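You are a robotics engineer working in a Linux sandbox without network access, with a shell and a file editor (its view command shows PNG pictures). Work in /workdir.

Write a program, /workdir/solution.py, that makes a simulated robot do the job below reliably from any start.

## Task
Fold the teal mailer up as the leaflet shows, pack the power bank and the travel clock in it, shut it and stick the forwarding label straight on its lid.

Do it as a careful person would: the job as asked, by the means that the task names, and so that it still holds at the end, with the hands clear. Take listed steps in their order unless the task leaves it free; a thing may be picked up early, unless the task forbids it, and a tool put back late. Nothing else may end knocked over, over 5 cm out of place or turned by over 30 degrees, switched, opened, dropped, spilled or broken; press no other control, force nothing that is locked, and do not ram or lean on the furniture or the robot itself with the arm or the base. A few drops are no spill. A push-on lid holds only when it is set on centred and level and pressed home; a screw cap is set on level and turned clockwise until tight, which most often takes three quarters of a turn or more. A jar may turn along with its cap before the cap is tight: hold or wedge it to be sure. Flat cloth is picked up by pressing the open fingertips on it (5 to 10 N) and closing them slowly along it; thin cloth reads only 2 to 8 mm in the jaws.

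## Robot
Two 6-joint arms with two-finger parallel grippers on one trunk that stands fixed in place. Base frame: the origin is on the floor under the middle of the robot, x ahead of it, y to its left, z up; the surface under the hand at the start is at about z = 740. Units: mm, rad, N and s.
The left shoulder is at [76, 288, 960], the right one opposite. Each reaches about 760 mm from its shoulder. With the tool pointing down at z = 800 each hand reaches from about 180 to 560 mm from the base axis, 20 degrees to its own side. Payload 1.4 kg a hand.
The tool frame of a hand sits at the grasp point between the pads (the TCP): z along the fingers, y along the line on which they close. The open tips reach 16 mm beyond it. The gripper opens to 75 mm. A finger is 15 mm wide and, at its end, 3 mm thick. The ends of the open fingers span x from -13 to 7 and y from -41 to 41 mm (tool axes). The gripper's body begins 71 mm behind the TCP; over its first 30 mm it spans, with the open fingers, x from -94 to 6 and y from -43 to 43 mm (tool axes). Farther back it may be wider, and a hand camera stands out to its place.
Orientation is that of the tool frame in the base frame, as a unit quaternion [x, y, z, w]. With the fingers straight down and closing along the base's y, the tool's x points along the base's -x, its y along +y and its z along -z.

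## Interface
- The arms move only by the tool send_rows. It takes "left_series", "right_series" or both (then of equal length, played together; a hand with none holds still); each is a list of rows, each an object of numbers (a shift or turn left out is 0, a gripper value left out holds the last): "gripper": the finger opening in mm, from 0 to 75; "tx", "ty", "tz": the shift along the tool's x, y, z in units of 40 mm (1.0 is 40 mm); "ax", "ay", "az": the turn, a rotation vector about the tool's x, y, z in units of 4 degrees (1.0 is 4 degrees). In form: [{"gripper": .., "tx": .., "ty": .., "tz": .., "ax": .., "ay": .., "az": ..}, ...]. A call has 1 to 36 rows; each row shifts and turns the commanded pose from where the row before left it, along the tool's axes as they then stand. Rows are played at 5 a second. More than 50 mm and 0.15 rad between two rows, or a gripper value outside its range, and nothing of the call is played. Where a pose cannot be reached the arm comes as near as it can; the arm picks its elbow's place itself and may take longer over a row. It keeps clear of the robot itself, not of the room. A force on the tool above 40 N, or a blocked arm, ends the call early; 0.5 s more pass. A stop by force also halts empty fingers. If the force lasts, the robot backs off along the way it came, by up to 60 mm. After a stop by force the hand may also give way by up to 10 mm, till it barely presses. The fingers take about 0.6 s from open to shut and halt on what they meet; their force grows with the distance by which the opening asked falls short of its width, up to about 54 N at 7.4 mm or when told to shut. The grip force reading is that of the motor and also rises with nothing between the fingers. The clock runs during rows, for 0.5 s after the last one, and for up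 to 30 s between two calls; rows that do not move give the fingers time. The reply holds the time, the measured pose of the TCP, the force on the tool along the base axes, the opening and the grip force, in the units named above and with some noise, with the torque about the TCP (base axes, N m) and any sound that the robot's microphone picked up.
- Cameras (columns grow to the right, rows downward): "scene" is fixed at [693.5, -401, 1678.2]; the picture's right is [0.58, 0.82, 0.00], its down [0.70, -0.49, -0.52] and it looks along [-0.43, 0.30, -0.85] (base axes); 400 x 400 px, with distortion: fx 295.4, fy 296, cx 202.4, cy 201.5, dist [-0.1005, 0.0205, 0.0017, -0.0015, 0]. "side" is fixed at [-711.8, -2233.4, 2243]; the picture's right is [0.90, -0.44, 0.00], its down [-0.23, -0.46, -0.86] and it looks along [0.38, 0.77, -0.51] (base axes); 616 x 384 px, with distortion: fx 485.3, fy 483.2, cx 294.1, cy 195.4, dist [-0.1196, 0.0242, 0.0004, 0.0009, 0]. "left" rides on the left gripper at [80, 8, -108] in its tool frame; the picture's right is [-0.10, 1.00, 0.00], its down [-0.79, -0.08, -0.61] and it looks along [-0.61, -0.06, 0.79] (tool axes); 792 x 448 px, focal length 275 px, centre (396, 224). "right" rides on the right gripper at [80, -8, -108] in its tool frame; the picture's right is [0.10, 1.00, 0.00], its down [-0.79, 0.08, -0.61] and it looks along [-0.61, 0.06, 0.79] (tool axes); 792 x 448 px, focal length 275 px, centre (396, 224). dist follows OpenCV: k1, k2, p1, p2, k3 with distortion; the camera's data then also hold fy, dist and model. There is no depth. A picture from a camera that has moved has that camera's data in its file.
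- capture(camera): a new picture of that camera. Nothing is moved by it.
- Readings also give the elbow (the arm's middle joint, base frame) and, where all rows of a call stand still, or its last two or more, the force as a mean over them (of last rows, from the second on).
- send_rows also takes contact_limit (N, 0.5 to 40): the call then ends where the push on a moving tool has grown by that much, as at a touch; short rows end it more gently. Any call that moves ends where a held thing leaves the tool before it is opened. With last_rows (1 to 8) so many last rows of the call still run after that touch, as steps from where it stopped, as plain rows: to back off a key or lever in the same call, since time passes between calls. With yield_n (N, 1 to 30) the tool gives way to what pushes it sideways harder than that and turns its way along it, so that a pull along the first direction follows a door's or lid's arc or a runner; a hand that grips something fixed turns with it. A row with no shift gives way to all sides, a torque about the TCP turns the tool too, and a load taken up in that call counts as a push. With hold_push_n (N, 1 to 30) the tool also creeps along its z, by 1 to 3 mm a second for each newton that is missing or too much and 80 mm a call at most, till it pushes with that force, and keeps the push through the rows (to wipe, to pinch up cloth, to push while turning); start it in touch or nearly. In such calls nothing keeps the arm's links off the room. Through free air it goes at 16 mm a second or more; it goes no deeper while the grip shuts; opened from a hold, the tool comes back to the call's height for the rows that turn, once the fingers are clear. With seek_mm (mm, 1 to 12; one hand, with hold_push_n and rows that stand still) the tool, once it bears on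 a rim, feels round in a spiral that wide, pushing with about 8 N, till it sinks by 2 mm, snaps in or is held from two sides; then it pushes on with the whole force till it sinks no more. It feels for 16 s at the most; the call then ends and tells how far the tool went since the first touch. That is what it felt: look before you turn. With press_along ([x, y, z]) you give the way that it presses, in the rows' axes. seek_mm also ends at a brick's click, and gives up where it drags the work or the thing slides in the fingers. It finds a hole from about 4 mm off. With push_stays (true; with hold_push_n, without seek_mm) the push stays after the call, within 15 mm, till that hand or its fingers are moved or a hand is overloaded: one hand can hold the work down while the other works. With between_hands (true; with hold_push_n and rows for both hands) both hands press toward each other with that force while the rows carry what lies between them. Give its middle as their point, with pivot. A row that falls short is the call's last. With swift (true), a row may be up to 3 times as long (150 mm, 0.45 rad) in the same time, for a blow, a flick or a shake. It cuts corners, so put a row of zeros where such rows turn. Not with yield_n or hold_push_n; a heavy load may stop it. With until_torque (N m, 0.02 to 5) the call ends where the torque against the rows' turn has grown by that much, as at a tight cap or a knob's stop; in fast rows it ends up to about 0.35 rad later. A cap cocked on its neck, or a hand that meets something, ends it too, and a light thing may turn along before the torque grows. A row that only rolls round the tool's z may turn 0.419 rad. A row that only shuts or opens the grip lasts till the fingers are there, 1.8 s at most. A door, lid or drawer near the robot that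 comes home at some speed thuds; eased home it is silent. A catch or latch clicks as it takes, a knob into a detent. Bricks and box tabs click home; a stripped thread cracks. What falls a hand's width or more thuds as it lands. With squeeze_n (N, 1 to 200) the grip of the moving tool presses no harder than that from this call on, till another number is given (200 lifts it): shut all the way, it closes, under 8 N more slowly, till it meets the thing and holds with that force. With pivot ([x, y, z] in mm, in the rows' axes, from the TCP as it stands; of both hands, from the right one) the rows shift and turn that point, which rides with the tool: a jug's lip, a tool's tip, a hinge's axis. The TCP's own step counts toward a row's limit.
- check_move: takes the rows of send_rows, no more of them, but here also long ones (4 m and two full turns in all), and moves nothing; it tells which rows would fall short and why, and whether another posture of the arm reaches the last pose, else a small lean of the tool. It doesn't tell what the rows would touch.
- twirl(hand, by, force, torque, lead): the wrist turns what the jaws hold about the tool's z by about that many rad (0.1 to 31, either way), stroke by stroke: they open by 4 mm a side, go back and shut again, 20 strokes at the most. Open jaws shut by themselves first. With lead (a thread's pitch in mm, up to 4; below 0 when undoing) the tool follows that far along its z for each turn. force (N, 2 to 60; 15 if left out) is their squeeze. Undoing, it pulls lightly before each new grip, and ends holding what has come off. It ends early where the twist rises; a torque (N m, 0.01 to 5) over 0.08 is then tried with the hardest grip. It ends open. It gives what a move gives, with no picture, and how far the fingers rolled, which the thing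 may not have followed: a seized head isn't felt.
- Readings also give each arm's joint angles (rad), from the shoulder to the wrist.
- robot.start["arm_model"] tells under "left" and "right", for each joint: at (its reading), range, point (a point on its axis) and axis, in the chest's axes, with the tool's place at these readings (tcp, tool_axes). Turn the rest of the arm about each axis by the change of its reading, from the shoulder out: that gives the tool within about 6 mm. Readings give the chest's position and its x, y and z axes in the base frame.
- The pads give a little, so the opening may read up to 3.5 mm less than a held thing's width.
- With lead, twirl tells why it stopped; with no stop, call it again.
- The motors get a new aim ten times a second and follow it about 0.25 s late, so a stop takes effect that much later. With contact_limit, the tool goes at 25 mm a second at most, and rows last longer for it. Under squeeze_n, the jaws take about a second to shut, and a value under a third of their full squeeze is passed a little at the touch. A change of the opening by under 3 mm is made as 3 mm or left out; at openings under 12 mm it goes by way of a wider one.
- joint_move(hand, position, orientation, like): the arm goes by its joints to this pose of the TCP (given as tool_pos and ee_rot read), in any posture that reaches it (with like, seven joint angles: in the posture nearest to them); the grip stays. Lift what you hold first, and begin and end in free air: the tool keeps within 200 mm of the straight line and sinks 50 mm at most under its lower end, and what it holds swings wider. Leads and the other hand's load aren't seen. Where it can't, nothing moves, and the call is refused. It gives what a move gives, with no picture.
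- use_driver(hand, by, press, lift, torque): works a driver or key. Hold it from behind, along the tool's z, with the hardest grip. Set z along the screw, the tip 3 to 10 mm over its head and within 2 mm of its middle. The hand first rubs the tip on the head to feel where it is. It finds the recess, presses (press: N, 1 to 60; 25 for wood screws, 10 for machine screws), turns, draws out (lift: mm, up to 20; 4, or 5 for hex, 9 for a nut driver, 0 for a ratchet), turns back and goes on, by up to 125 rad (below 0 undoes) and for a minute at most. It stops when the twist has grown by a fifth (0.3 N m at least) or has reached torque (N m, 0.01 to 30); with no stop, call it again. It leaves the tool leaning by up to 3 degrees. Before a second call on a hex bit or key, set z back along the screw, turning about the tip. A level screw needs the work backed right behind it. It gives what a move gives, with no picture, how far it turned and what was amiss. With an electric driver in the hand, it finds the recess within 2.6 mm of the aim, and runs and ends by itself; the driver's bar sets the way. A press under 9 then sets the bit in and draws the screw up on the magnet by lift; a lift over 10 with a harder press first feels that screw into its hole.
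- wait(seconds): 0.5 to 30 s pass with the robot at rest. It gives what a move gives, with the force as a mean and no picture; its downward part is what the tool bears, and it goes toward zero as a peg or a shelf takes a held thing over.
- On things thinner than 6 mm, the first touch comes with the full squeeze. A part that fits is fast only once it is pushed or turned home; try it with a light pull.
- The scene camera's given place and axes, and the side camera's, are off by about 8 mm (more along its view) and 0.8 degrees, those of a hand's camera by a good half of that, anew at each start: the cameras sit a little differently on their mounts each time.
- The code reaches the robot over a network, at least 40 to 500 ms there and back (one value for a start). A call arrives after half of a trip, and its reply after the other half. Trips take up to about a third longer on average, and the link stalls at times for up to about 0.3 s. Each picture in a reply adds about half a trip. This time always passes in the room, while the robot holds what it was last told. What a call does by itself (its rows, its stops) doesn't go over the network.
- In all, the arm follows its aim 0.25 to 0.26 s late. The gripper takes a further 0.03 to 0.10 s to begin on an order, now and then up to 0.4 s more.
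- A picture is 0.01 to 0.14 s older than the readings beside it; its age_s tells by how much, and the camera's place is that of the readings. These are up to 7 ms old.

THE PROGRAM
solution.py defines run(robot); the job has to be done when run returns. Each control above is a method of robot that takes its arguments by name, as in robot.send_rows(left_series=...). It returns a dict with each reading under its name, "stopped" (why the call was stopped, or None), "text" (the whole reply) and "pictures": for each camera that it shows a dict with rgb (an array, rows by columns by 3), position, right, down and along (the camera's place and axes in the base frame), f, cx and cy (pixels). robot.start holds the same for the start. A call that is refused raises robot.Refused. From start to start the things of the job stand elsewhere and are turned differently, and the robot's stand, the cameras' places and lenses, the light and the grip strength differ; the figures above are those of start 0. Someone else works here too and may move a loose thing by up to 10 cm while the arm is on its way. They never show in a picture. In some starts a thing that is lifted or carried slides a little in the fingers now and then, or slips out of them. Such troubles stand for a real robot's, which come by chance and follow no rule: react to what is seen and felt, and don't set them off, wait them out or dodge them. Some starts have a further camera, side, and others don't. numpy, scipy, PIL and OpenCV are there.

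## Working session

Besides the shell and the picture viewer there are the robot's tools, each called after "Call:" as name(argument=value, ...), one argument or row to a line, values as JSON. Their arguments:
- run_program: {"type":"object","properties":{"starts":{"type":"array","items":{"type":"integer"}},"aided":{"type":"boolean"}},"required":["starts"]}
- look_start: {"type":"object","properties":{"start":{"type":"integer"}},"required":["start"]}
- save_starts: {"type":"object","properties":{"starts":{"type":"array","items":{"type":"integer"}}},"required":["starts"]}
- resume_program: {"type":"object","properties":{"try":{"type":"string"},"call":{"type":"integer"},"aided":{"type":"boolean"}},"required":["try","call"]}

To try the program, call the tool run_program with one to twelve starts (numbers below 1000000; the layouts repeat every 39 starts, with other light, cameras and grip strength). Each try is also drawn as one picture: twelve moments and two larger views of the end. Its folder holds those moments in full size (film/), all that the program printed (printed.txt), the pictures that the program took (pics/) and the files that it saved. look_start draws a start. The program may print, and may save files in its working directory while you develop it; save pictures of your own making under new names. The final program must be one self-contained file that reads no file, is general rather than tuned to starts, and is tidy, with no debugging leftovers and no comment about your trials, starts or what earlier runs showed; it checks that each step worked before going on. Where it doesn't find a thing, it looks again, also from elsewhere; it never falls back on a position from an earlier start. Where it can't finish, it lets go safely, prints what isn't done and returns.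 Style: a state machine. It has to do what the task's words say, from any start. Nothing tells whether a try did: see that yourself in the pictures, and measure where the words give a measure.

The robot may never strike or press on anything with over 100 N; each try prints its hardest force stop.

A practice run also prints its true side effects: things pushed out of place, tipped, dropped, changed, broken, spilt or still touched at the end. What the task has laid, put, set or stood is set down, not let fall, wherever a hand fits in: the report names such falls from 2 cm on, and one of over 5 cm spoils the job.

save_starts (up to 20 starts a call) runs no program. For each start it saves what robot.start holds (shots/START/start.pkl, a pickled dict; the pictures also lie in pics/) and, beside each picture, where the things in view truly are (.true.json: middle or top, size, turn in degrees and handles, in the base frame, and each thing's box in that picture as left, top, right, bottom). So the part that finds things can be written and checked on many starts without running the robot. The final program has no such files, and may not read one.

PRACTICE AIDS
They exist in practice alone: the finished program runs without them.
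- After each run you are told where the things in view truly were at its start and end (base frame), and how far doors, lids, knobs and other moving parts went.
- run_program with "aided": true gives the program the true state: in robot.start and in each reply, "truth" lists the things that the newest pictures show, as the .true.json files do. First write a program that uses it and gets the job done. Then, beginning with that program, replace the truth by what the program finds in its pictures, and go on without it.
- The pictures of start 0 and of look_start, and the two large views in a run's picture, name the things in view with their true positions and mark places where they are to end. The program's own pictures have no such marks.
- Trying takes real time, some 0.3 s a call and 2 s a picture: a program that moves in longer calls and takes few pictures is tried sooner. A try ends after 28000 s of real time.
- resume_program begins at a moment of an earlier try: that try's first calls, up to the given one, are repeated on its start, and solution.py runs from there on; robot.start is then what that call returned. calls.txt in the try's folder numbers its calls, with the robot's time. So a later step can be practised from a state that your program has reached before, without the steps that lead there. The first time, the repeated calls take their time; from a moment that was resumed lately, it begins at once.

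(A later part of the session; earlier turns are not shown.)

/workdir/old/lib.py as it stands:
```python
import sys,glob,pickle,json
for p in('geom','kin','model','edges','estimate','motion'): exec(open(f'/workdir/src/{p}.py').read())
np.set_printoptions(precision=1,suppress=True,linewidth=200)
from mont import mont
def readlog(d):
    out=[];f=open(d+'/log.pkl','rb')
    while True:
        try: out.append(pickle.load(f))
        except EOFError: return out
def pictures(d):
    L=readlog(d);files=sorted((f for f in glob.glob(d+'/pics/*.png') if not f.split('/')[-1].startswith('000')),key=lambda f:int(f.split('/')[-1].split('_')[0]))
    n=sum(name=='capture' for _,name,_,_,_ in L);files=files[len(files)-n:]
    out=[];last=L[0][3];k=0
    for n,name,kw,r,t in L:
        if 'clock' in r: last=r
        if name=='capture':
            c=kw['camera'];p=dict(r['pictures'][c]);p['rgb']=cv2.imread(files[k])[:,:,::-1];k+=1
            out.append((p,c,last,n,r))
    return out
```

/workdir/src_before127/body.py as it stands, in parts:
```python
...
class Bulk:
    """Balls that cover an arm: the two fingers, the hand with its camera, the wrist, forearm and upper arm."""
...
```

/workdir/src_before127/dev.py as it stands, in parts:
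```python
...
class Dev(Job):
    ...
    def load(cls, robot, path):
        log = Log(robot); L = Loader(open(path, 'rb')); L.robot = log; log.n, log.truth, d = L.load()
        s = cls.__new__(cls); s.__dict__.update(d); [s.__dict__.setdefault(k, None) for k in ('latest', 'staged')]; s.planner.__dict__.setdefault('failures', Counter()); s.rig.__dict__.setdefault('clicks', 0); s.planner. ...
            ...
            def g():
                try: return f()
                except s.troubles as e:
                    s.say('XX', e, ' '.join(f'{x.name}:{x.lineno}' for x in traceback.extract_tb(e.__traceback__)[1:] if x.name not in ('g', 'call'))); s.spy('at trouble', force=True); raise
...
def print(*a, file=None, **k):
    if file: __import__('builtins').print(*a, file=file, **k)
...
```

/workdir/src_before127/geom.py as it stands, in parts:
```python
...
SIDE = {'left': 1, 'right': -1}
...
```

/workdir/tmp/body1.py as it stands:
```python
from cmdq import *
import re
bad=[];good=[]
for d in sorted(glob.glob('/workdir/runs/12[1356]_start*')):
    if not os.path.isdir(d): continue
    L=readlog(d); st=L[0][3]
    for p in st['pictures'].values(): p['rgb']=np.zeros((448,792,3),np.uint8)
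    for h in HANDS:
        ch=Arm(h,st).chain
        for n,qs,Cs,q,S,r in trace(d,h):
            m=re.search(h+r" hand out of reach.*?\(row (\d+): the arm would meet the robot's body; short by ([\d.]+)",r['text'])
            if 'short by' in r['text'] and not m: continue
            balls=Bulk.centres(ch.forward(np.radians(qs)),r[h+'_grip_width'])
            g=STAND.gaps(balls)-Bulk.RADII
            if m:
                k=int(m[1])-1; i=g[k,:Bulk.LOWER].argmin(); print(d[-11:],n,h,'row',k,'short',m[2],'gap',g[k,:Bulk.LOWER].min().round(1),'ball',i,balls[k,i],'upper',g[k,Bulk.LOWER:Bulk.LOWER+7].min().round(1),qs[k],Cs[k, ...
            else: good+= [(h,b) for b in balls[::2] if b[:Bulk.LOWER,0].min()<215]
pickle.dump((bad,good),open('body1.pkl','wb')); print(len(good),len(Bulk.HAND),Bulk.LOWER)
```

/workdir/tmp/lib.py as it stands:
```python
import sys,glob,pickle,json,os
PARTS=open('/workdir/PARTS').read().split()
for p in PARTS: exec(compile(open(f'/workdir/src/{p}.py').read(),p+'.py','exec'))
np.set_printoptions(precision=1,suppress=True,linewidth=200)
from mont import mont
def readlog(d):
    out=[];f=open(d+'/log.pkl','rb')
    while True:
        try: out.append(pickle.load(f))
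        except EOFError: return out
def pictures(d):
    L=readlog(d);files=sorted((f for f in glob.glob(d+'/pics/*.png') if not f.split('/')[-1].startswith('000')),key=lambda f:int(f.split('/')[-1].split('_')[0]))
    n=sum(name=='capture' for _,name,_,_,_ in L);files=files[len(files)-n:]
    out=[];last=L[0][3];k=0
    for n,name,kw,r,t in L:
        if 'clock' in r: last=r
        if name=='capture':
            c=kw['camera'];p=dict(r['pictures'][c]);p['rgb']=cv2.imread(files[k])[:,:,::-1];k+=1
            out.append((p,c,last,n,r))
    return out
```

```bash
cd /workdir/tmp; export OMP_NUM_THREADS=1; cat cmdq.py; cat > body2.py <<'E'
from cmdq import *
bad,good=pickle.load(open('body1.pkl','rb'))
np.set_printoptions(suppress=True,precision=0,linewidth=200)
print(len(bad),len(good))
for h,b in bad:
    L=Bulk.LOWER
    i=b[:L,0].argmin()
    d=np.linalg.norm(b[:,:2]-(76,288*SIDE[h]),axis=1)-Bulk.RADII
    k=d[:L].argmin()
    # self gap: hand balls vs upper arm balls
    up=b[-5:]; g=np.linalg.norm(b[:60,None]-up,axis=-1)-Bulk.RADII[:60,None]-48
    fo=b[L:L+7]; g2=np.linalg.norm(b[:60,None]-fo,axis=-1)-Bulk.RADII[:60,None]-36
    print(h,'minx ball',i,b[i],'r',Bulk.RADII[i],'| col gap',d[k].round(),k,b[k],'| upper',g.min().round(),np.unravel_index(g.argmin(),g.shape),'fore',g2.min().round(),np.unravel_index(g2.argmin(),g2.shape))
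ds=[]
for h,b in good:
    L=Bulk.LOWER
    d=np.linalg.norm(b[:,:2]-(76,288*SIDE[h]),axis=1)-Bulk.RADII
    k=d[:L].argmin(); ds.append((d[k],k,*b[k]))
ds=np.array(sorted(ds)); print(ds[:30])
E
python3 body2.py; python3 body1.py | cut -c1-220
```

```text
from lib import *
def trace(d,h):
    L=readlog(d); st=L[0][3]
    for p in st['pictures'].values(): p['rgb']=np.zeros((448,792,3),np.uint8)
    arm=Arm(h,st); C=arm.stated.copy()
    for n,name,kw,r,t in L[1:]:
        if 'clock' not in r or name=='capture': continue
        arm.read(r); Cs=[]
        for row in kw.get(h+'_series',[]):
            C=C@frame(rot_exp(np.radians(4*np.array([row['ax'],row['ay'],row['az']]))),40*np.array([row['tx'],row['ty'],row['tz']])); Cs.append(C)
        if Cs:
            Cs=np.array(Cs); qs=arm.chain.refine(Cs,arm.chain.guess(Cs)[0]); yield n,np.degrees(qs),Cs,np.degrees(arm.q),arm.stated,r
        if r.get('stopped') or name=='joint_move': C=arm.stated.copy()
if __name__=='__main__':
    d=glob.glob(f'/workdir/runs/{sys.argv[1]}*')[0]; a,b=map(int,sys.argv[2:4]); h=sys.argv[4]
    for n,qs,Cs,q,T,r in trace(d,h):
        if a<=n<=b: print(n,len(qs),'cmd',qs[-1],Cs[-1,:3,3],'is',q,T[:3,3],r[h+'_contact_force'],r[h+'_torque'])
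9 19869
left minx ball 59 [126. 346. 962.] r 21.0 | col gap 56.0 59 [126. 346. 962.] | upper 24.0 (np.int64(59), np.int64(0)) fore 23.0 (np.int64(51), np.int64(6))
left minx ball 59 [124. 354. 978.] r 21.0 | col gap 60.0 59 [124. 354. 978.] | upper 19.0 (np.int64(59), np.int64(0)) fore 22.0 (np.int64(51), np.int64(6))
left minx ball 59 [115. 352. 969.] r 21.0 | col gap 54.0 59 [115. 352. 969.] | upper 17.0 (np.int64(59), np.int64(0)) fore 22.0 (np.int64(51), np.int64(6))
left minx ball 59 [128. 357. 947.] r 21.0 | col gap 65.0 59 [128. 357. 947.] | upper 31.0 (np.int64(59), np.int64(0)) fore 25.0 (np.int64(51), np.int64(6))
left minx ball 59 [127. 344. 980.] r 21.0 | col gap 55.0 59 [127. 344. 980.] | upper 7.0 (np.int64(59), np.int64(0)) fore 21.0 (np.int64(51), np.int64(6))
left minx ball 59 [127. 343. 987.] r 21.0 | col gap 54.0 59 [127. 343. 987.] | upper 5.0 (np.int64(59), np.int64(0)) fore 21.0 (np.int64(51), np.int64(6))
left minx ball 59 [135. 331. 994.] r 21.0 | col gap 52.0 59 [135. 331. 994.] | upper 6.0 (np.int64(59), np.int64(0)) fore 22.0 (np.int64(51), np.int64(6))
left minx ball 59 [134. 328. 994.] r 21.0 | col gap 50.0 59 [134. 328. 994.] | upper 6.0 (np.int64(59), np.int64(0)) fore 22.0 (np.int64(51), np.int64(6))
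left minx ball 59 [141. 325. 982.] r 21.0 | col gap 53.0 59 [141. 325. 982.] | upper 12.0 (np.int64(59), np.int64(0)) fore 23.0 (np.int64(51), np.int64(6))
[[  42.   59.   97.  348. 1030.]
 [  42.   59.  127.  325. 1093.]
 [  42.   59.  127.  326. 1092.]
 [  43.   59.  127.  326. 1092.]
 [  43.   59.  127.  326. 1093.]
 [  43.   59.  127.  327. 1092.]
 [  43.   59.  127.  327. 1092.]
 [  43.   59.  127.  328. 1092.]
 [  43.   59.   95.  350. 1022.]
 [  44.   59.  128.  327. 1092.]
 [  44.   59.  128.  327. 1092.]
 [  44.   59.  128.  327. 1093.]
 [  44.   59.  127.  328. 1093.]
 [  44.   59.  127.  328. 1093.]
 [  45.   59.  131.  324. 1090.]
 [  45.   59.  107.  347. 1035.]
 [  46.   59.  107.  347. 1042.]
 [  46.   59.  130.  327. 1095.]
 [  46.   59.  109.  347. 1045.]
 [  46.   59.  106.  348. 1022.]
 [  46.   59.  131.  327. 1095.]
 [  46.   59.  131.  327. 1095.]
 [  46.   59.  107.  348. 1015.]
 [  46.   59.  139. -311. 1057.]
 [  46.   59.  131.  327. 1089.]
 [  47.   59.  130.  329. 1096.]
 [  47.   59.  130.  329. 1096.]
 [  47.   59.  131.  328. 1092.]
 [  47.   59.   98.  352. 1008.]
 [  47.   59.  131.  328. 1093.]]
126_start89 819 left row 25 short 1.0 gap 53.7 ball 6 [204.2 434.6 880.5] upper 251.7 [-36.6 -21.7 145.7  36.2  84.2  -1.2] [229.4 405.9 878.2]
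126_start89 839 left row 30 short 3.0 gap 55.3 ball 1 [187.7 458.3 876.3] upper 263.5 [-41.4 -20.9 142.   40.8  90.    0.7] [210.2 431.5 889.7]
126_start89 859 left row 24 short 1.0 gap 52.1 ball 1 [206.2 433.2 866. ] upper 254.3 [-31.8 -22.1 145.2  39.6  88.6  -7.5] [219.7 400.7 878.8]
126_start96 746 left row 22 short 1.0 gap 52.6 ball 17 [209.3 404.5 888.2] upper 229.8 [-38.4  -8.1 143.6  38.3  60.2 -13.5] [246.1 353.  861.6]
126_start96 766 left row 19 short 3.0 gap 43.7 ball 6 [202.6 389.  867.4] upper 246.1 [-37.3  -9.6 140.2  47.1  70.5  -5. ] [224.3 359.7 872.8]
126_start96 786 left row 31 short 4.0 gap 43.6 ball 6 [198.3 397.  876. ] upper 250.4 [-44.2 -11.7 139.9  47.7  67.5  -1.2] [224.6 372.3 883.5]
126_start96 806 left row 23 short 2.0 gap 46.3 ball 6 [200.3 383.8 877.7] upper 247.0 [-46.4 -12.  141.   47.4  63.4   5.9] [229.8 364.1 887.7]
126_start96 826 left row 15 short 6.0 gap 42.8 ball 6 [195.9 385.1 878. ] upper 246.1 [-48.8 -13.6 142.2  46.8  63.1   8.2] [226.8 367.9 888.2]
126_start96 847 left row 0 short 14.0 gap 37.7 ball 9 [193.4 384.5 876.3] upper 234.4 [-46.7 -11.1 143.9  42.9  63.6  10.7] [231.1 362.8 874.6]
19869 60 65
```

```bash
cd /workdir; cat src/motion.py; cat src/bench.py
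```

```text
# ---------------------------------------------------------------- moving the arms

TIP_END = np.array([0.0, 0.0, 16.0])
WIDE = 75.0


class Arm:
    """One arm: its readings, the pose last commanded, and commands that make up for the joints' friction."""

    def __init__(self, hand, start):
        self.hand = hand
        chest = frame(orthonormal(np.array(start['chest axes']).T), start['chest position'])
        self.chain = Chain(start['arm_model'][hand], chest, SIDE[hand])
        self.model, self.lens = ArmModel(self.chain), Lens(start['pictures'][hand])
        self.read(start)
        self.resync()
        self.opening, self.astray = min(self.width, WIDE), False

    def read(self, reply):
        position, orientation, angles = (reply[f'{self.hand}_{name}'] for name in ('tool_pos', 'ee_rot', 'joint angles'))
        self.posture = dict(position=position, orientation=orientation, like=angles)
        self.stated = frame(Rotation.from_quat(orientation).as_matrix(), position)
        self.q = self.chain.refine(self.stated, np.array(angles)[JOINTS])
        self.friction = self.model.friction(self.q)
        self.width = reply[self.hand + '_grip_width']
        self.force = np.array(reply[self.hand + '_contact_force'])

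    def resync(self):
        self.command, self.q_command = self.stated.copy(), self.q.copy()

    @property
    def lean(self):
        """Which way each joint is being urged, from -1 to 1."""
        return np.clip((self.q_command - self.q) / self.friction, -1, 1)

    @property
    def tool(self):
        return self.model.links(self.q, self.lean)[0]

    @property
    def balls(self):
        """The arm where it is, and where the robot takes its command to put it."""
        return np.array([Bulk.centres(links, self.width)
                         for links in (self.model.links(self.q), self.chain.forward(self.q_command))])

    def joint_path(self, frames):
        path, margin = self.model.solve(frames)
        if margin.min() < -4:
            raise Setback(f'the {self.hand} arm cannot reach that far')
        return path

    def commands(self, path, forces=None, point=TIP_END):
        """Commands that lead each joint by its friction along a path, and bear with forces at a tool point."""
        lead, last, out = self.lean * self.friction, self.q, []
        for q, friction in zip(path, self.model.friction(path)):
            lead = np.clip(lead + 12 * (q - last), -friction, friction)
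            out.append(q + lead)
            last = q
        return np.array(out) + (0 if forces is None else self.model.strain(path, forces, point))

    def even(self, commands, openings):
        """Commands with their openings, and steps put in wherever one would be too long for a row."""
        commands = np.clip(commands, *(self.chain.limits + (0.004, -0.004)).T)
        openings = np.broadcast_to(self.opening if openings is None else openings, len(commands))
        joints = np.r_[[self.q_command], commands]
        frames, out = self.chain.forward(joints)[0], []
        for i, opening in enumerate(openings):
            distance, angle = apart(frames[i], frames[i + 1])
            count = int(np.ceil(max(distance / 44, angle / 7.6, 1e-6)))
            out += [(q, opening) for q in np.linspace(joints[i], joints[i + 1], count + 1)[1:]]
        return out

    def rows(self, steps):
        rows = []
        for q, opening in steps:
            T = self.chain.forward(q)[0]
            step = inverse(self.command) @ T
            values = np.r_[step[:3, 3] / 40, np.degrees(rot_log(step[:3, :3])) / 4]
            rows.append(dict(zip(('tx', 'ty', 'tz', 'ax', 'ay', 'az'), map(float, values))))
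            if opening != self.opening:
                rows[-1]['gripper'] = self.opening = float(np.clip(opening, 0, WIDE))
            self.command, self.q_command = T, q
        return rows


class Rig:
    """Both arms and the robot that plays their rows."""

    def __init__(self, robot):
        self.robot, self.clicks = robot, 0
        self.arms = {hand: Arm(hand, robot.start) for hand in HANDS}

    def take_in(self, reply):
        self.clicks += sum(line.count('click') for line in reply['text'].splitlines() if 'heard' in line)
        for arm in self.arms.values():
            arm.read(reply)

    def play(self, moves, rest=0, **options):
        """Play commands and openings, given per hand. It goes on after a mere slip in the fingers."""
        steps = {hand: self.arms[hand].even(*move) for hand, move in moves.items()}
        length = max(map(len, steps.values())) + rest
        steps = {hand: some + [some[-1]] * (length - len(some)) for hand, some in steps.items()}
        for first in range(0, length, 36):
            series = {hand + '_series': self.arms[hand].rows(some[first:first + 36]) for hand, some in steps.items()}
            reply = self.robot.send_rows(**series, **options)
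            self.take_in(reply)
            if reply['stopped']:
                left = {hand: ([arm.q_command], None) for hand, arm in self.arms.items()}
                for arm in self.arms.values():
                    arm.resync()
                    arm.astray = True
                slip = re.search(r'row (\d+).*left the tool', reply['text'])
                if not slip:
                    raise Setback(f"a move ended early: {reply['stopped']}")
                first = min(first + int(slip[1]), length - 1)
                left.update({hand: tuple(zip(*some[first:])) for hand, some in steps.items()})
                return self.play(left, **options)
            if 'short by' in reply['text']:
                for hand in steps:
                    self.stay(hand)
                if any(len(commands) > 1 for commands, _ in moves.values()):
                    raise Setback('a move fell short')

    def stay(self, hand):
        """Command an arm to where it is, so that its command is known again."""
        self.arms[hand].resync()
        self.arms[hand].astray = False
        self.take_in(self.robot.joint_move(hand=hand, **self.arms[hand].posture))

    def along(self, hand, goals, openings=None, forces=None, point=TIP_END, step=15.0, angle=5.0):
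        """Commands and openings for a path through goals; openings and forces are given at the goals."""
        arm = self.arms[hand]
        goals = np.reshape(goals, (-1, 4, 4))
        pieces = [densify(a, [b], step, angle, point) for a, b in zip([arm.tool, *goals], goals)]
        ends = np.cumsum([len(piece) for piece in pieces]) - 1
        rows = np.arange(ends[-1] + 1)
        if openings is not None:
            openings = np.interp(rows, ends, np.broadcast_to(openings, len(goals)))
        if forces is not None:
            forces = np.array([np.interp(rows, ends, part) for part in np.broadcast_to(forces, (len(goals), 3)).T]).T
        return arm.commands(arm.joint_path(np.concatenate(pieces)), forces, point), openings

    def move(self, hand, goals, openings=None, forces=None, point=TIP_END, step=15.0, angle=5.0, **options):
        self.play({hand: self.along(hand, goals, openings, forces, point, step, angle)}, **options)

    def grip(self, hand, opening, rest=2, **options):
        """Work the fingers alone."""
        self.play({hand: ([self.arms[hand].q_command], opening)}, rest, **options)

    def pause(self, seconds):
        self.take_in(self.robot.wait(seconds=seconds))

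    def settle(self, hand, goal, point=TIP_END, tolerance=1.2):
        """Work off what the soft joints leave between the tool and its goal."""
        arm = self.arms[hand]
        for _ in range(3):
            distance = apart(arm.tool, goal, point)[0]
            if distance < tolerance:
                break
            if distance > 16:
                raise Setback(f'something is in the way of the {hand} hand')
            error = arm.joint_path(goal) - arm.q
            urge, need = arm.q_command - arm.q, np.sign(error) * arm.friction
            slipping = np.sign(error) * (urge - need) > -0.3 * arm.friction
            urge = np.where(np.abs(error) > np.radians(0.08), np.where(slipping, urge, need) + error, urge)
            self.play({hand: ([arm.q + urge], None)}, rest=2)

    def shot(self, hand):
        picture = self.robot.capture(camera=hand)['pictures'][hand]
        image = cv2.GaussianBlur(np.ascontiguousarray(picture['rgb'][..., :3]), (0, 0), 0.7)
        return Shot(self.arms[hand], self.arms[hand].q, [arm.balls[0] for arm in self.arms.values()], image)


# ---------------------------------------------------------------- looking, playing strokes and shifting the mailer

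Load = namedtuple('Load', 'thing stroke points')


class Bench:
    """The robot at its table, with what it believes."""
    HOME = np.array([230.0, 330.0, 960.0])
    MOST_URGE = np.radians(12)
    OUTLOOKS = (((320, 230, 990), 10, 65), ((300, 170, 980), 0, -5), ((330, 260, 975), 0, -60))

    def __init__(self, robot):
        self.rig = Rig(robot)
        self.arms = self.rig.arms
        self.belief = Belief({hand: arm.model for hand, arm in self.arms.items()})
        self.planner = Planner(self.arms, self.belief)
        self.hold, self.anchor, self.latest = None, None, None
        self.loads = {}

    # ---- going about

    @property
    def free_hands(self):
        return [hand for hand in HANDS if hand not in self.loads and not (self.hold and self.hold.hand == hand)]

    def travel(self, hand, goal, opening):
        arm, load = self.arms[hand], self.loads.get(hand)
        if arm.astray:
            with suppress(self.rig.robot.Refused):
                self.rig.stay(hand)
        path = self.planner.route(hand, goal, max(arm.width, 0 if load else opening), load and load.points)
        self.rig.play({hand: (arm.commands(path), None if load else opening)}, rest=2)

    def go_home(self, hand):
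        goal = frame(DOWN, self.HOME * (1, SIDE[hand], 1))
        if apart(self.arms[hand].tool, goal)[0] > 30:
            self.travel(hand, goal, WIDE)

    def stand_back(self, hands=HANDS):
        for hand in hands:
            if hand in self.free_hands:
                self.go_home(hand)

    # ---- looking

    def overview(self):
        """Pictures of the whole table, from high above it."""
        shots = []
        for place, pitch, yaw in self.OUTLOOKS:
            goals = {hand: frame(rot_z(SIDE[hand] * yaw) @ rot_y(-pitch) @ DOWN, np.multiply(place, (1, SIDE[hand], 1)))
                     for hand in self.free_hands}
            self.rig.play({hand: self.rig.along(hand, goal, WIDE, step=28, angle=6) for hand, goal in goals.items()}, rest=3)
            shots += [self.rig.shot(hand) for hand in goals]
        return shots

    def outlooks(self, hands, target, worth, **ranges):
        """Worth, hand and tool frame of some views of a target, the best first."""
        for _ in range(4):
            options = [(worth(shot), hand, tool) for hand in hands for tool, shot in self.planner.views(hand, target, **ranges)]
            if options:
                break
        return sorted(options, key=lambda option: -option[0])

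    def view(self, outlooks):
        """Take a picture from the best of some outlooks."""
        if not outlooks:
            raise Setback('no camera can get a view')
        _, hand, tool = outlooks[0]
        self.travel(hand, tool, WIDE)
        return self.rig.shot(hand)

    def gaze(self, hand, target, nearest=180):
        """Take a picture of a target from as nearly above it as may be."""
        ranges = dict(steepness=(40, 88), distance=(nearest, 300))
        return self.view(self.outlooks([hand], target, lambda shot: unit(shot.camera[:3, 3] - target)[2], **ranges))

    def learn(self, shots, start=None, reaches=(16, 10, 6), least=0.62, count=20):
        """Fit the belief to pictures, if they bear it out at enough places."""
        mean, cov, found = self.belief.interpret(shots, start, reaches)
        agreement = np.concatenate([edges.agreement() for edges in found])
        if len(agreement) >= count and agreement.mean() > least:
            self.belief.adopt(mean, cov)
            return True
        return False

    def locate(self, shot, reach, turns):
        """Find the mailer in a picture, within some reach and turns of where it is believed to be."""
        steps = np.arange(-reach, reach + 1, 50.0)
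        start = self.belief.mean.copy()
        self.belief.aim(shot, start)
        place = cover([shot], self.belief.shape, self.belief.place + list(itertools.product(steps, steps, turns)))[1]
        start[Belief.PLACE.start + np.array([0, 1, 5])] = place
        return abs(wrap(place[2] - self.belief.place[2])) < max(turns) + 25 and self.learn([shot], start, (30, 20, 14, 9, 6), 0.68, 70)

    def notice(self, shot, shift=2.0, twist=0.6):
        """Follow the mailer in a picture, however it has moved. Gives whether the picture made sense."""
        self.belief.loosen(shift, twist, 2.0)
        edges = len(self.belief.edges(shot, self.belief.mean).points)
        if edges < 25 or self.learn([shot]):
            return True
        before = self.belief.cov.copy()
        self.belief.loosen(12, 4, 10)
        if self.learn([shot], None, (28, 18, 12, 6), 0.68, 50):
            return True
        self.belief.loosen(60, 25, 0)
        if edges > 120 and not self.hold and self.locate(shot, 100, (-30, 0, 30)):
            return True
        self.belief.cov = before
        return False

    def look(self, hand, shift=2.0, twist=0.6):
        """Look from where a hand is; if that makes no sense, look from elsewhere and come back."""
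        arm = self.arms[hand]
        tool, opening = arm.tool, arm.opening
        if self.notice(self.rig.shot(hand), shift, twist):
            return
        place = self.belief.place
        if not any(self.notice(self.gaze(hand, self.belief.box()[:3, 3])) for _ in range(2)):
            raise Setback('the mailer does not look as it should')
        if self.belief.lies_at(place):
            self.travel(hand, tool, opening)

    def inspect(self, name, tolerance):
        """Whether looking makes the angle of a crease known to some degrees. A hand lets go if the other cannot see it."""
        panel = BLANK.index[name]
        weights = np.eye(Belief.SIZE)[Belief.SHAPE.start + panel]
        for attempt in range(4):
            if self.belief.doubt(name) <= tolerance:
                break
            target = apply(self.belief.box() @ BLANK.frames(self.belief.shape)[panel], (*BLANK.outlines[panel].mean(0), 0))
            options = self.outlooks(self.free_hands, target, lambda shot: self.belief.gain(shot, weights), steepness=(20, 80), count=12)
            if self.hold and (attempt > 1 or not options or options[0][0] < self.belief.doubt(name) - tolerance):
                self.release()
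            elif options:
                self.notice(self.view(options), 1, 0.3)
        return self.belief.doubt(name) <= tolerance

    # ---- strokes

    def leg(self, stroke, name, part=slice(None), openings=None, **options):
        leg, box = stroke.legs[name], self.belief.box()
        if openings is None and stroke.hand not in self.loads:
            openings = leg.openings[part]
        self.rig.move(stroke.hand, box @ leg.poses[part], openings, rotate(box[:3, :3], leg.forces[part]), leg.point, **options)

    def arrive(self, stroke, name, part=slice(None), tolerance=1.2, **options):
        """Play a leg and end exactly at its last pose."""
        leg = stroke.legs[name]
        self.leg(stroke, name, part, rest=2, **options)
        self.rig.settle(stroke.hand, self.belief.box() @ leg.poses[part][-1], leg.point, tolerance)

    def follow(self, stroke, name, part=slice(None), tolerance=4.0, most=22.0, offset=np.zeros(3), **options):
        """Play a leg pose by pose, making up for how far the card holds the fingers back. Gives that amount."""
        leg, box, arm = stroke.legs[name], self.belief.box(), self.arms[stroke.hand]
        for pose, opening, force in list(zip(box @ leg.poses, leg.openings, rotate(box[:3, :3], leg.forces)))[part]:
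            for _ in range(3):
                self.rig.move(stroke.hand, frame(None, offset) @ pose, opening, force, leg.point, step=7.5, **options)
                error = apply(pose, leg.point) - apply(arm.tool, leg.point)
                offset = offset + 0.8 * error
                offset *= min(1, most / np.linalg.norm(offset))
                if np.linalg.norm(error) < tolerance:
                    break
            if np.linalg.norm(error) > 32:
                raise Setback(f'something holds the {stroke.hand} hand back')
        return offset

    def press(self, stroke, name, **options):
        """Play a leg by its forces, never urging the hand or a joint far beyond what the fingers have met."""
        leg, box, arm = stroke.legs[name], self.belief.box(), self.arms[stroke.hand]
        for pose, force in zip(box @ leg.poses, rotate(box[:3, :3], leg.forces)):
            ahead = (apply(pose, leg.point) - apply(arm.tool, leg.point)) @ unit(force)
            urges = self.rig.along(stroke.hand, frame(None, -max(ahead - 2, 0) * unit(force)) @ pose, None, force, leg.point)[0] - arm.q
            self.rig.play({stroke.hand: (arm.q + urges * min(1, self.MOST_URGE / np.abs(urges).max()), None)}, **options)

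    def choose(self, families, hand, planned=None):
        stroke = self.planner.best(families, hand, planned)
        if stroke is None:
            raise Setback(f'the {hand} hand has no room for its stroke')
        return stroke

    def approach(self, stroke, tolerance=1.2):
        """Go to a stroke's start, look again, and come up close."""
        near, before, self.latest = stroke.legs['near'], self.belief.place, stroke
        self.stand_back([OTHER[stroke.hand]])
        self.travel(stroke.hand, self.belief.box() @ near.poses[0], near.openings[0])
        self.look(stroke.hand)
        if np.linalg.norm((self.belief.place - before) / (15, 15, 6)) > 1:
            raise Setback('the mailer has moved')
        stroke.reshape(self.belief.shape)
        self.arrive(stroke, 'near', slice(1, None), tolerance)

    def shut_on(self, hand, least, most):
        """Check that the shut fingers hold something of the right thickness."""
        if self.arms[hand].width >= most:
            self.rig.pause(1.5)
        if not least < self.arms[hand].width < most:
            raise Setback(f'the {hand} fingers missed their hold')

    # ---- holding and shifting the mailer

    def take(self, hold):
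        """Have a hand hold the mailer, by a wall between its fingers or by pressing on it."""
        if hold.same(self.hold):
            return
        self.release()
        self.approach(hold, 2 if 'in' in hold.legs else 3)
        box, arm = self.belief.box(), self.arms[hold.hand]
        self.anchor = box @ hold.legs['press'].poses[-1]
        if 'in' in hold.legs:
            self.arrive(hold, 'in', step=10)
            self.rig.grip(hold.hand, 0, rest=3, squeeze_n=200)
            self.shut_on(hold.hand, 1, 13)
            self.anchor = self.anchor @ inverse(box @ hold.legs['in'].poses[-1]) @ arm.tool
            self.belief.expect('front', hold.shapes[-1, BLANK.index['front']], 2)
            self.belief.lift(0, 1)
        else:
            self.leg(hold, 'press', rest=1)
        self.hold = hold

    def bear(self, share=1.0):
        """Bring the holding hand to its anchor, bearing down with a share of its push."""
        leg = self.hold.legs['press']
        forces = share * np.c_[[0.4, 0.8, 1]] * leg.forces[-1]
        self.rig.move(self.hold.hand, [self.anchor] * 3, None, forces, leg.point, step=10, angle=3, rest=2)

    def steer(self, motion):
        """Move the held mailer from its place by a motion in the base frame, and keep it there."""
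        goal = motion @ self.anchor
        self.rig.move(self.hold.hand, goal, step=8, angle=3, rest=2)
        self.rig.settle(self.hold.hand, goal)

    def release(self):
        if self.hold:
            hold, self.hold = self.hold, None
            self.rig.move(hold.hand, self.anchor, rest=1)
            if 'in' in hold.legs:
                self.rig.grip(hold.hand, 30)
                self.rig.move(hold.hand, backed(self.arms[hold.hand].tool, 65))
            else:
                self.rig.move(hold.hand, lifted(self.anchor, [10, 55]))
            self.belief.loosen(2, 0.6, 2)
            self.belief.lift(0, 0)

    def carry(self, place, handles, wanted):
        """Slide the mailer toward a place by one of its walls, as far as one hold can."""
        places = self.planner.passage(place)
        hold, count = self.planner.handle(handles, places, [self.hold, wanted])
        self.take(hold)
        self.stand_back()
        grip = inverse(self.belief.box()) @ self.anchor
        goals = box_at(places[:count]) @ grip
        self.rig.move(hold.hand, goals, step=14, angle=4, rest=2)
        self.rig.settle(hold.hand, goals[-1])
        reached = self.arms[hold.hand].tool @ inverse(grip)
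        self.belief.put((*reached[:2, 3], heading(reached[:3, 0])), 3, 1)
        self.belief.lift(0, 1)
        self.anchor = self.belief.box() @ grip

    def drag(self, place, friction=0.6, slip=0.2):
        """Drag the flat mailer toward a place under two fingertips, one stretch of the way."""
        self.release()
        start, places = self.belief.place, self.planner.passage(place)
        holds, count = self.planner.draggers(DRAGS, places)
        for hold in holds:
            if hold.gap_to(self.arms[OTHER[hold.hand]].balls) < 30:
                self.go_home(OTHER[hold.hand])
            self.travel(hold.hand, self.belief.box() @ hold.legs['near'].poses[0], 0)
        self.look(holds[0].hand)
        if not self.belief.lies_at(start):
            return
        start, places = self.belief.place, places[:count]
        track = np.concatenate([np.linspace(a, b, 4)[1:] for a, b in zip([start, *places], places)])
        track, presses, pulls = start + (1 + slip) * (track - start), {}, {}
        for hold in holds:
            leg, arm = hold.legs['press'], self.arms[hold.hand]
            poses = box_at(np.r_[[start], track]) @ leg.poses[-1]
            steps = np.diff(apply(poses, leg.point), axis=0)
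            forces = leg.forces[-1] - friction * leg.forces[-1, 2] * steps / np.maximum(np.linalg.norm(steps, axis=1, keepdims=True), 1.5)
            presses[hold.hand] = self.rig.along(hold.hand, self.belief.box() @ np.r_[hold.legs['near'].poses[1:], leg.poses],
                                                0, np.r_[[0 * UP], leg.forces], leg.point)
            pulls[hold.hand] = arm.joint_path(poses[1:]), forces, leg.point
        self.rig.play(presses, rest=1)
        self.belief.put(places[-1], 14, 5)
        self.rig.play({hand: (self.arms[hand].commands(*pull), None) for hand, pull in pulls.items()}, rest=2)
        self.rig.play({hand: self.rig.along(hand, lifted(arm.tool, [3, 12, 50])) for hand, arm in self.arms.items()}, rest=2)
        self.look(holds[0].hand)
```

```bash
cd /workdir/tmp; export OMP_NUM_THREADS=1; cat > body3.py <<'E'
from cmdq import *
bad,good=pickle.load(open('body1.pkl','rb'))
np.set_printoptions(suppress=True,precision=0,linewidth=200)
L=Bulk.LOWER
def gap(S,top,cx,cy):
    B=np.array([b[:L]*(1,SIDE[h],1) for h,b in S])
    return (np.linalg.norm(np.stack([B[...,0]-cx,B[...,1]-cy,np.maximum(B[...,2]-top,0)],-1),axis=-1)-Bulk.RADII[:L]).min(1)
for top in (900,920,940,950,960):
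  for cx,cy in ((76,288),(76,300),(86,288)):
    b,g=gap(bad,top,cx,cy),np.sort(gap(good,top,cx,cy)); print(top,cx,cy,b,g[:8],[(g<b.max()+k).sum() for k in (0,5,14)])
E
python3 body3.py; cat fck.py; ls ../runs/126_start96 | head -40; grep -E "XX|!!" ../runs/126_start96/dev.txt | cut -c1-200
```

```text
900 76 288 [78. 92. 81. 77. 89. 94. 98. 96. 90.] [54. 54. 56. 57. 57. 58. 64. 64.] [np.int64(204), np.int64(274), np.int64(472)]
900 76 300 [71. 85. 74. 69. 83. 89. 94. 93. 87.] [57. 57. 59. 60. 61. 61. 66. 67.] [np.int64(174), np.int64(225), np.int64(361)]
900 86 288 [73. 88. 77. 72. 85. 90. 93. 92. 84.] [45. 45. 47. 48. 48. 48. 54. 55.] [np.int64(245), np.int64(337), np.int64(592)]
920 76 288 [67. 79. 69. 69. 76. 80. 83. 81. 76.] [51. 51. 52. 54. 55. 55. 58. 58.] [np.int64(96), np.int64(153), np.int64(262)]
920 76 300 [59. 71. 60. 60. 69. 74. 78. 77. 72.] [54. 54. 55. 57. 57. 57. 59. 59.] [np.int64(59), np.int64(106), np.int64(195)]
920 86 288 [61. 74. 65. 64. 71. 75. 77. 76. 70.] [41. 42. 43. 44. 46. 46. 49. 49.] [np.int64(124), np.int64(182), np.int64(299)]
940 76 288 [59. 69. 60. 65. 65. 68. 70. 68. 65.] [51. 51. 52. 53. 53. 54. 55. 55.] [np.int64(37), np.int64(69), np.int64(139)]
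940 76 300 [51. 60. 50. 56. 57. 61. 64. 63. 60.] [51. 51. 51. 52. 52. 54. 54. 55.] [np.int64(32), np.int64(56), np.int64(95)]
940 86 288 [53. 64. 55. 60. 59. 62. 63. 62. 57.] [41. 42. 42. 43. 43. 44. 46. 46.] [np.int64(45), np.int64(81), np.int64(181)]
950 76 288 [57. 65. 57. 65. 60. 63. 64. 62. 60.] [51. 51. 52. 52. 52. 54. 55. 55.] [np.int64(32), np.int64(62), np.int64(111)]
950 76 300 [48. 56. 47. 56. 53. 55. 59. 57. 55.] [48. 48. 48. 50. 51. 51. 54. 54.] [np.int64(22), np.int64(47), np.int64(81)]
950 86 288 [51. 60. 52. 60. 55. 57. 57. 56. 52.] [41. 42. 42. 42. 42. 44. 46. 46.] [np.int64(39), np.int64(71), np.int64(135)]
960 76 288 [56. 62. 55. 65. 57. 59. 59. 57. 57.] [51. 51. 52. 52. 52. 54. 55. 55.] [np.int64(48), np.int64(75), np.int64(121)]
960 76 300 [47. 53. 45. 56. 49. 51. 54. 52. 52.] [46. 46. 46. 47. 49. 51. 51. 52.] [np.int64(30), np.int64(49), np.int64(78)]
960 86 288 [50. 57. 50. 60. 51. 53. 52. 50. 49.] [41. 42. 42. 42. 42. 44. 46. 46.] [np.int64(56), np.int64(84), np.int64(152)]
from fake import *
import fake
_t=text; _p=print
_d=os.getcwd(); exec(compile(open('/workdir/src/dev.py').read(),'dev.py','exec')); print=_p
def from_ck(run,call,verbose=True):
    d=glob.glob(f'/workdir/runs/{run}*')[0]; L=Loader(open(f'{d}/ck_{call}.pkl','rb')); L.robot=None; n,truth,dd=L.load()
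    j=Fake.__new__(Fake); j.__dict__.update(dd); j.rig.__class__=FRig; j.verbose=verbose; j.notes=[]; j.least={}; j.planner.__dict__.setdefault('outposts',{}); j.visits.clear()
    for a in j.arms.values(): a.astray=False
    if j.state is State.RECOVER: j.state=j.pending
    err=''; t=time.process_time()
    try: j.run()
    except Exception as e: err=f'{j.pending.name}: {e} '+' '.join(f'{x.name}' for x in traceback.extract_tb(e.__traceback__)[3:])
    print(run,f'{time.process_time()-t:.0f}s calls {j.rig.calls}',dict(Counter(j.notes)),{k:round(float(v),1) for k,v in j.least.items() if v<4},err,flush=True)
if __name__=='__main__':
    a=[x for x in sys.argv[1:] if x!='-q']
    if len(a)==1: a.append(int(next(l for l in open(glob.glob(f'/workdir/runs/{a[0]}*')[0]+'/dev.txt') if '== RAISE_EAR' in l).split()[0]))
    from_ck(a[0],int(a[1]),'-q' not in sys.argv)
calls.txt
ck_0.pkl
ck_101.pkl
ck_134.pkl
ck_136.pkl
ck_174.pkl
ck_231.pkl
ck_281.pkl
ck_32.pkl
ck_323.pkl
ck_359.pkl
ck_395.pkl
ck_397.pkl
ck_420.pkl
ck_464.pkl
ck_465.pkl
ck_510.pkl
ck_511.pkl
ck_537.pkl
ck_559.pkl
ck_590.pkl
ck_604.pkl
ck_606.pkl
ck_640.pkl
ck_677.pkl
ck_679.pkl
ck_72.pkl
ck_741.pkl
ck_748.pkl
ck_761.pkl
ck_768.pkl
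ck_781.pkl
ck_788.pkl
ck_801.pkl
ck_808.pkl
ck_821.pkl
ck_828.pkl
ck_841.pkl
ck_849.pkl
dev.txt
   !! 171 right hand out of reach, approached as far as the arm can: row 1 (row 1: the arm can't take that pose from this posture; short by 0.0 mm and 0.087 rad
   !! 461 heard: click, click
   !! 507 heard: click, click
   !! 588 right hand out of reach, approached as far as the arm can: row 4 (row 4: the arm would meet the other arm; short by 12.0 mm and 0.0 rad)
589 XX a move fell short bend_tuck:2824 swing:2551 leg:3124 leg:2173 move:1159 play:1137
   !! 746 left hand out of reach, approached as far as the arm can: row 23 (row 23: the arm would meet the robot's body; short by 1.0 mm and 0.052 rad)
747 XX a move fell short peel_label:2900 travel:2061 play:1137
   !! 766 left hand out of reach, approached as far as the arm can: row 20 (row 20: the arm would meet the robot's body; short by 3.0 mm and 0.087 rad)
767 XX a move fell short peel_label:2900 travel:2061 play:1137
   !! 786 left hand out of reach, approached as far as the arm can: row 32 (row 32: the arm would meet the robot's body; short by 4.0 mm and 0.087 rad)
787 XX a move fell short peel_label:2900 travel:2061 play:1137
   !! 806 left hand out of reach, approached as far as the arm can: row 24 (row 24: the arm would meet the robot's body; short by 2.0 mm and 0.07 rad)
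807 XX a move fell short peel_label:2900 travel:2061 play:1137
   !! 826 left hand out of reach, approached as far as the arm can: row 16 (row 16: the arm would meet the robot's body; short by 6.0 mm and 0.035 rad)
827 XX a move fell short peel_label:2900 travel:2061 play:1137
   !! 847 left hand out of reach, approached as far as the arm can: row 1 (row 1: the arm would meet the robot's body; short by 14.0 mm and 0.035 rad)
848 XX it found no way there; nothing moved peel_label:2901 arrive:2178 leg:3124 leg:2173 move:1159 play:1135 stay:1143 _answer:53
```

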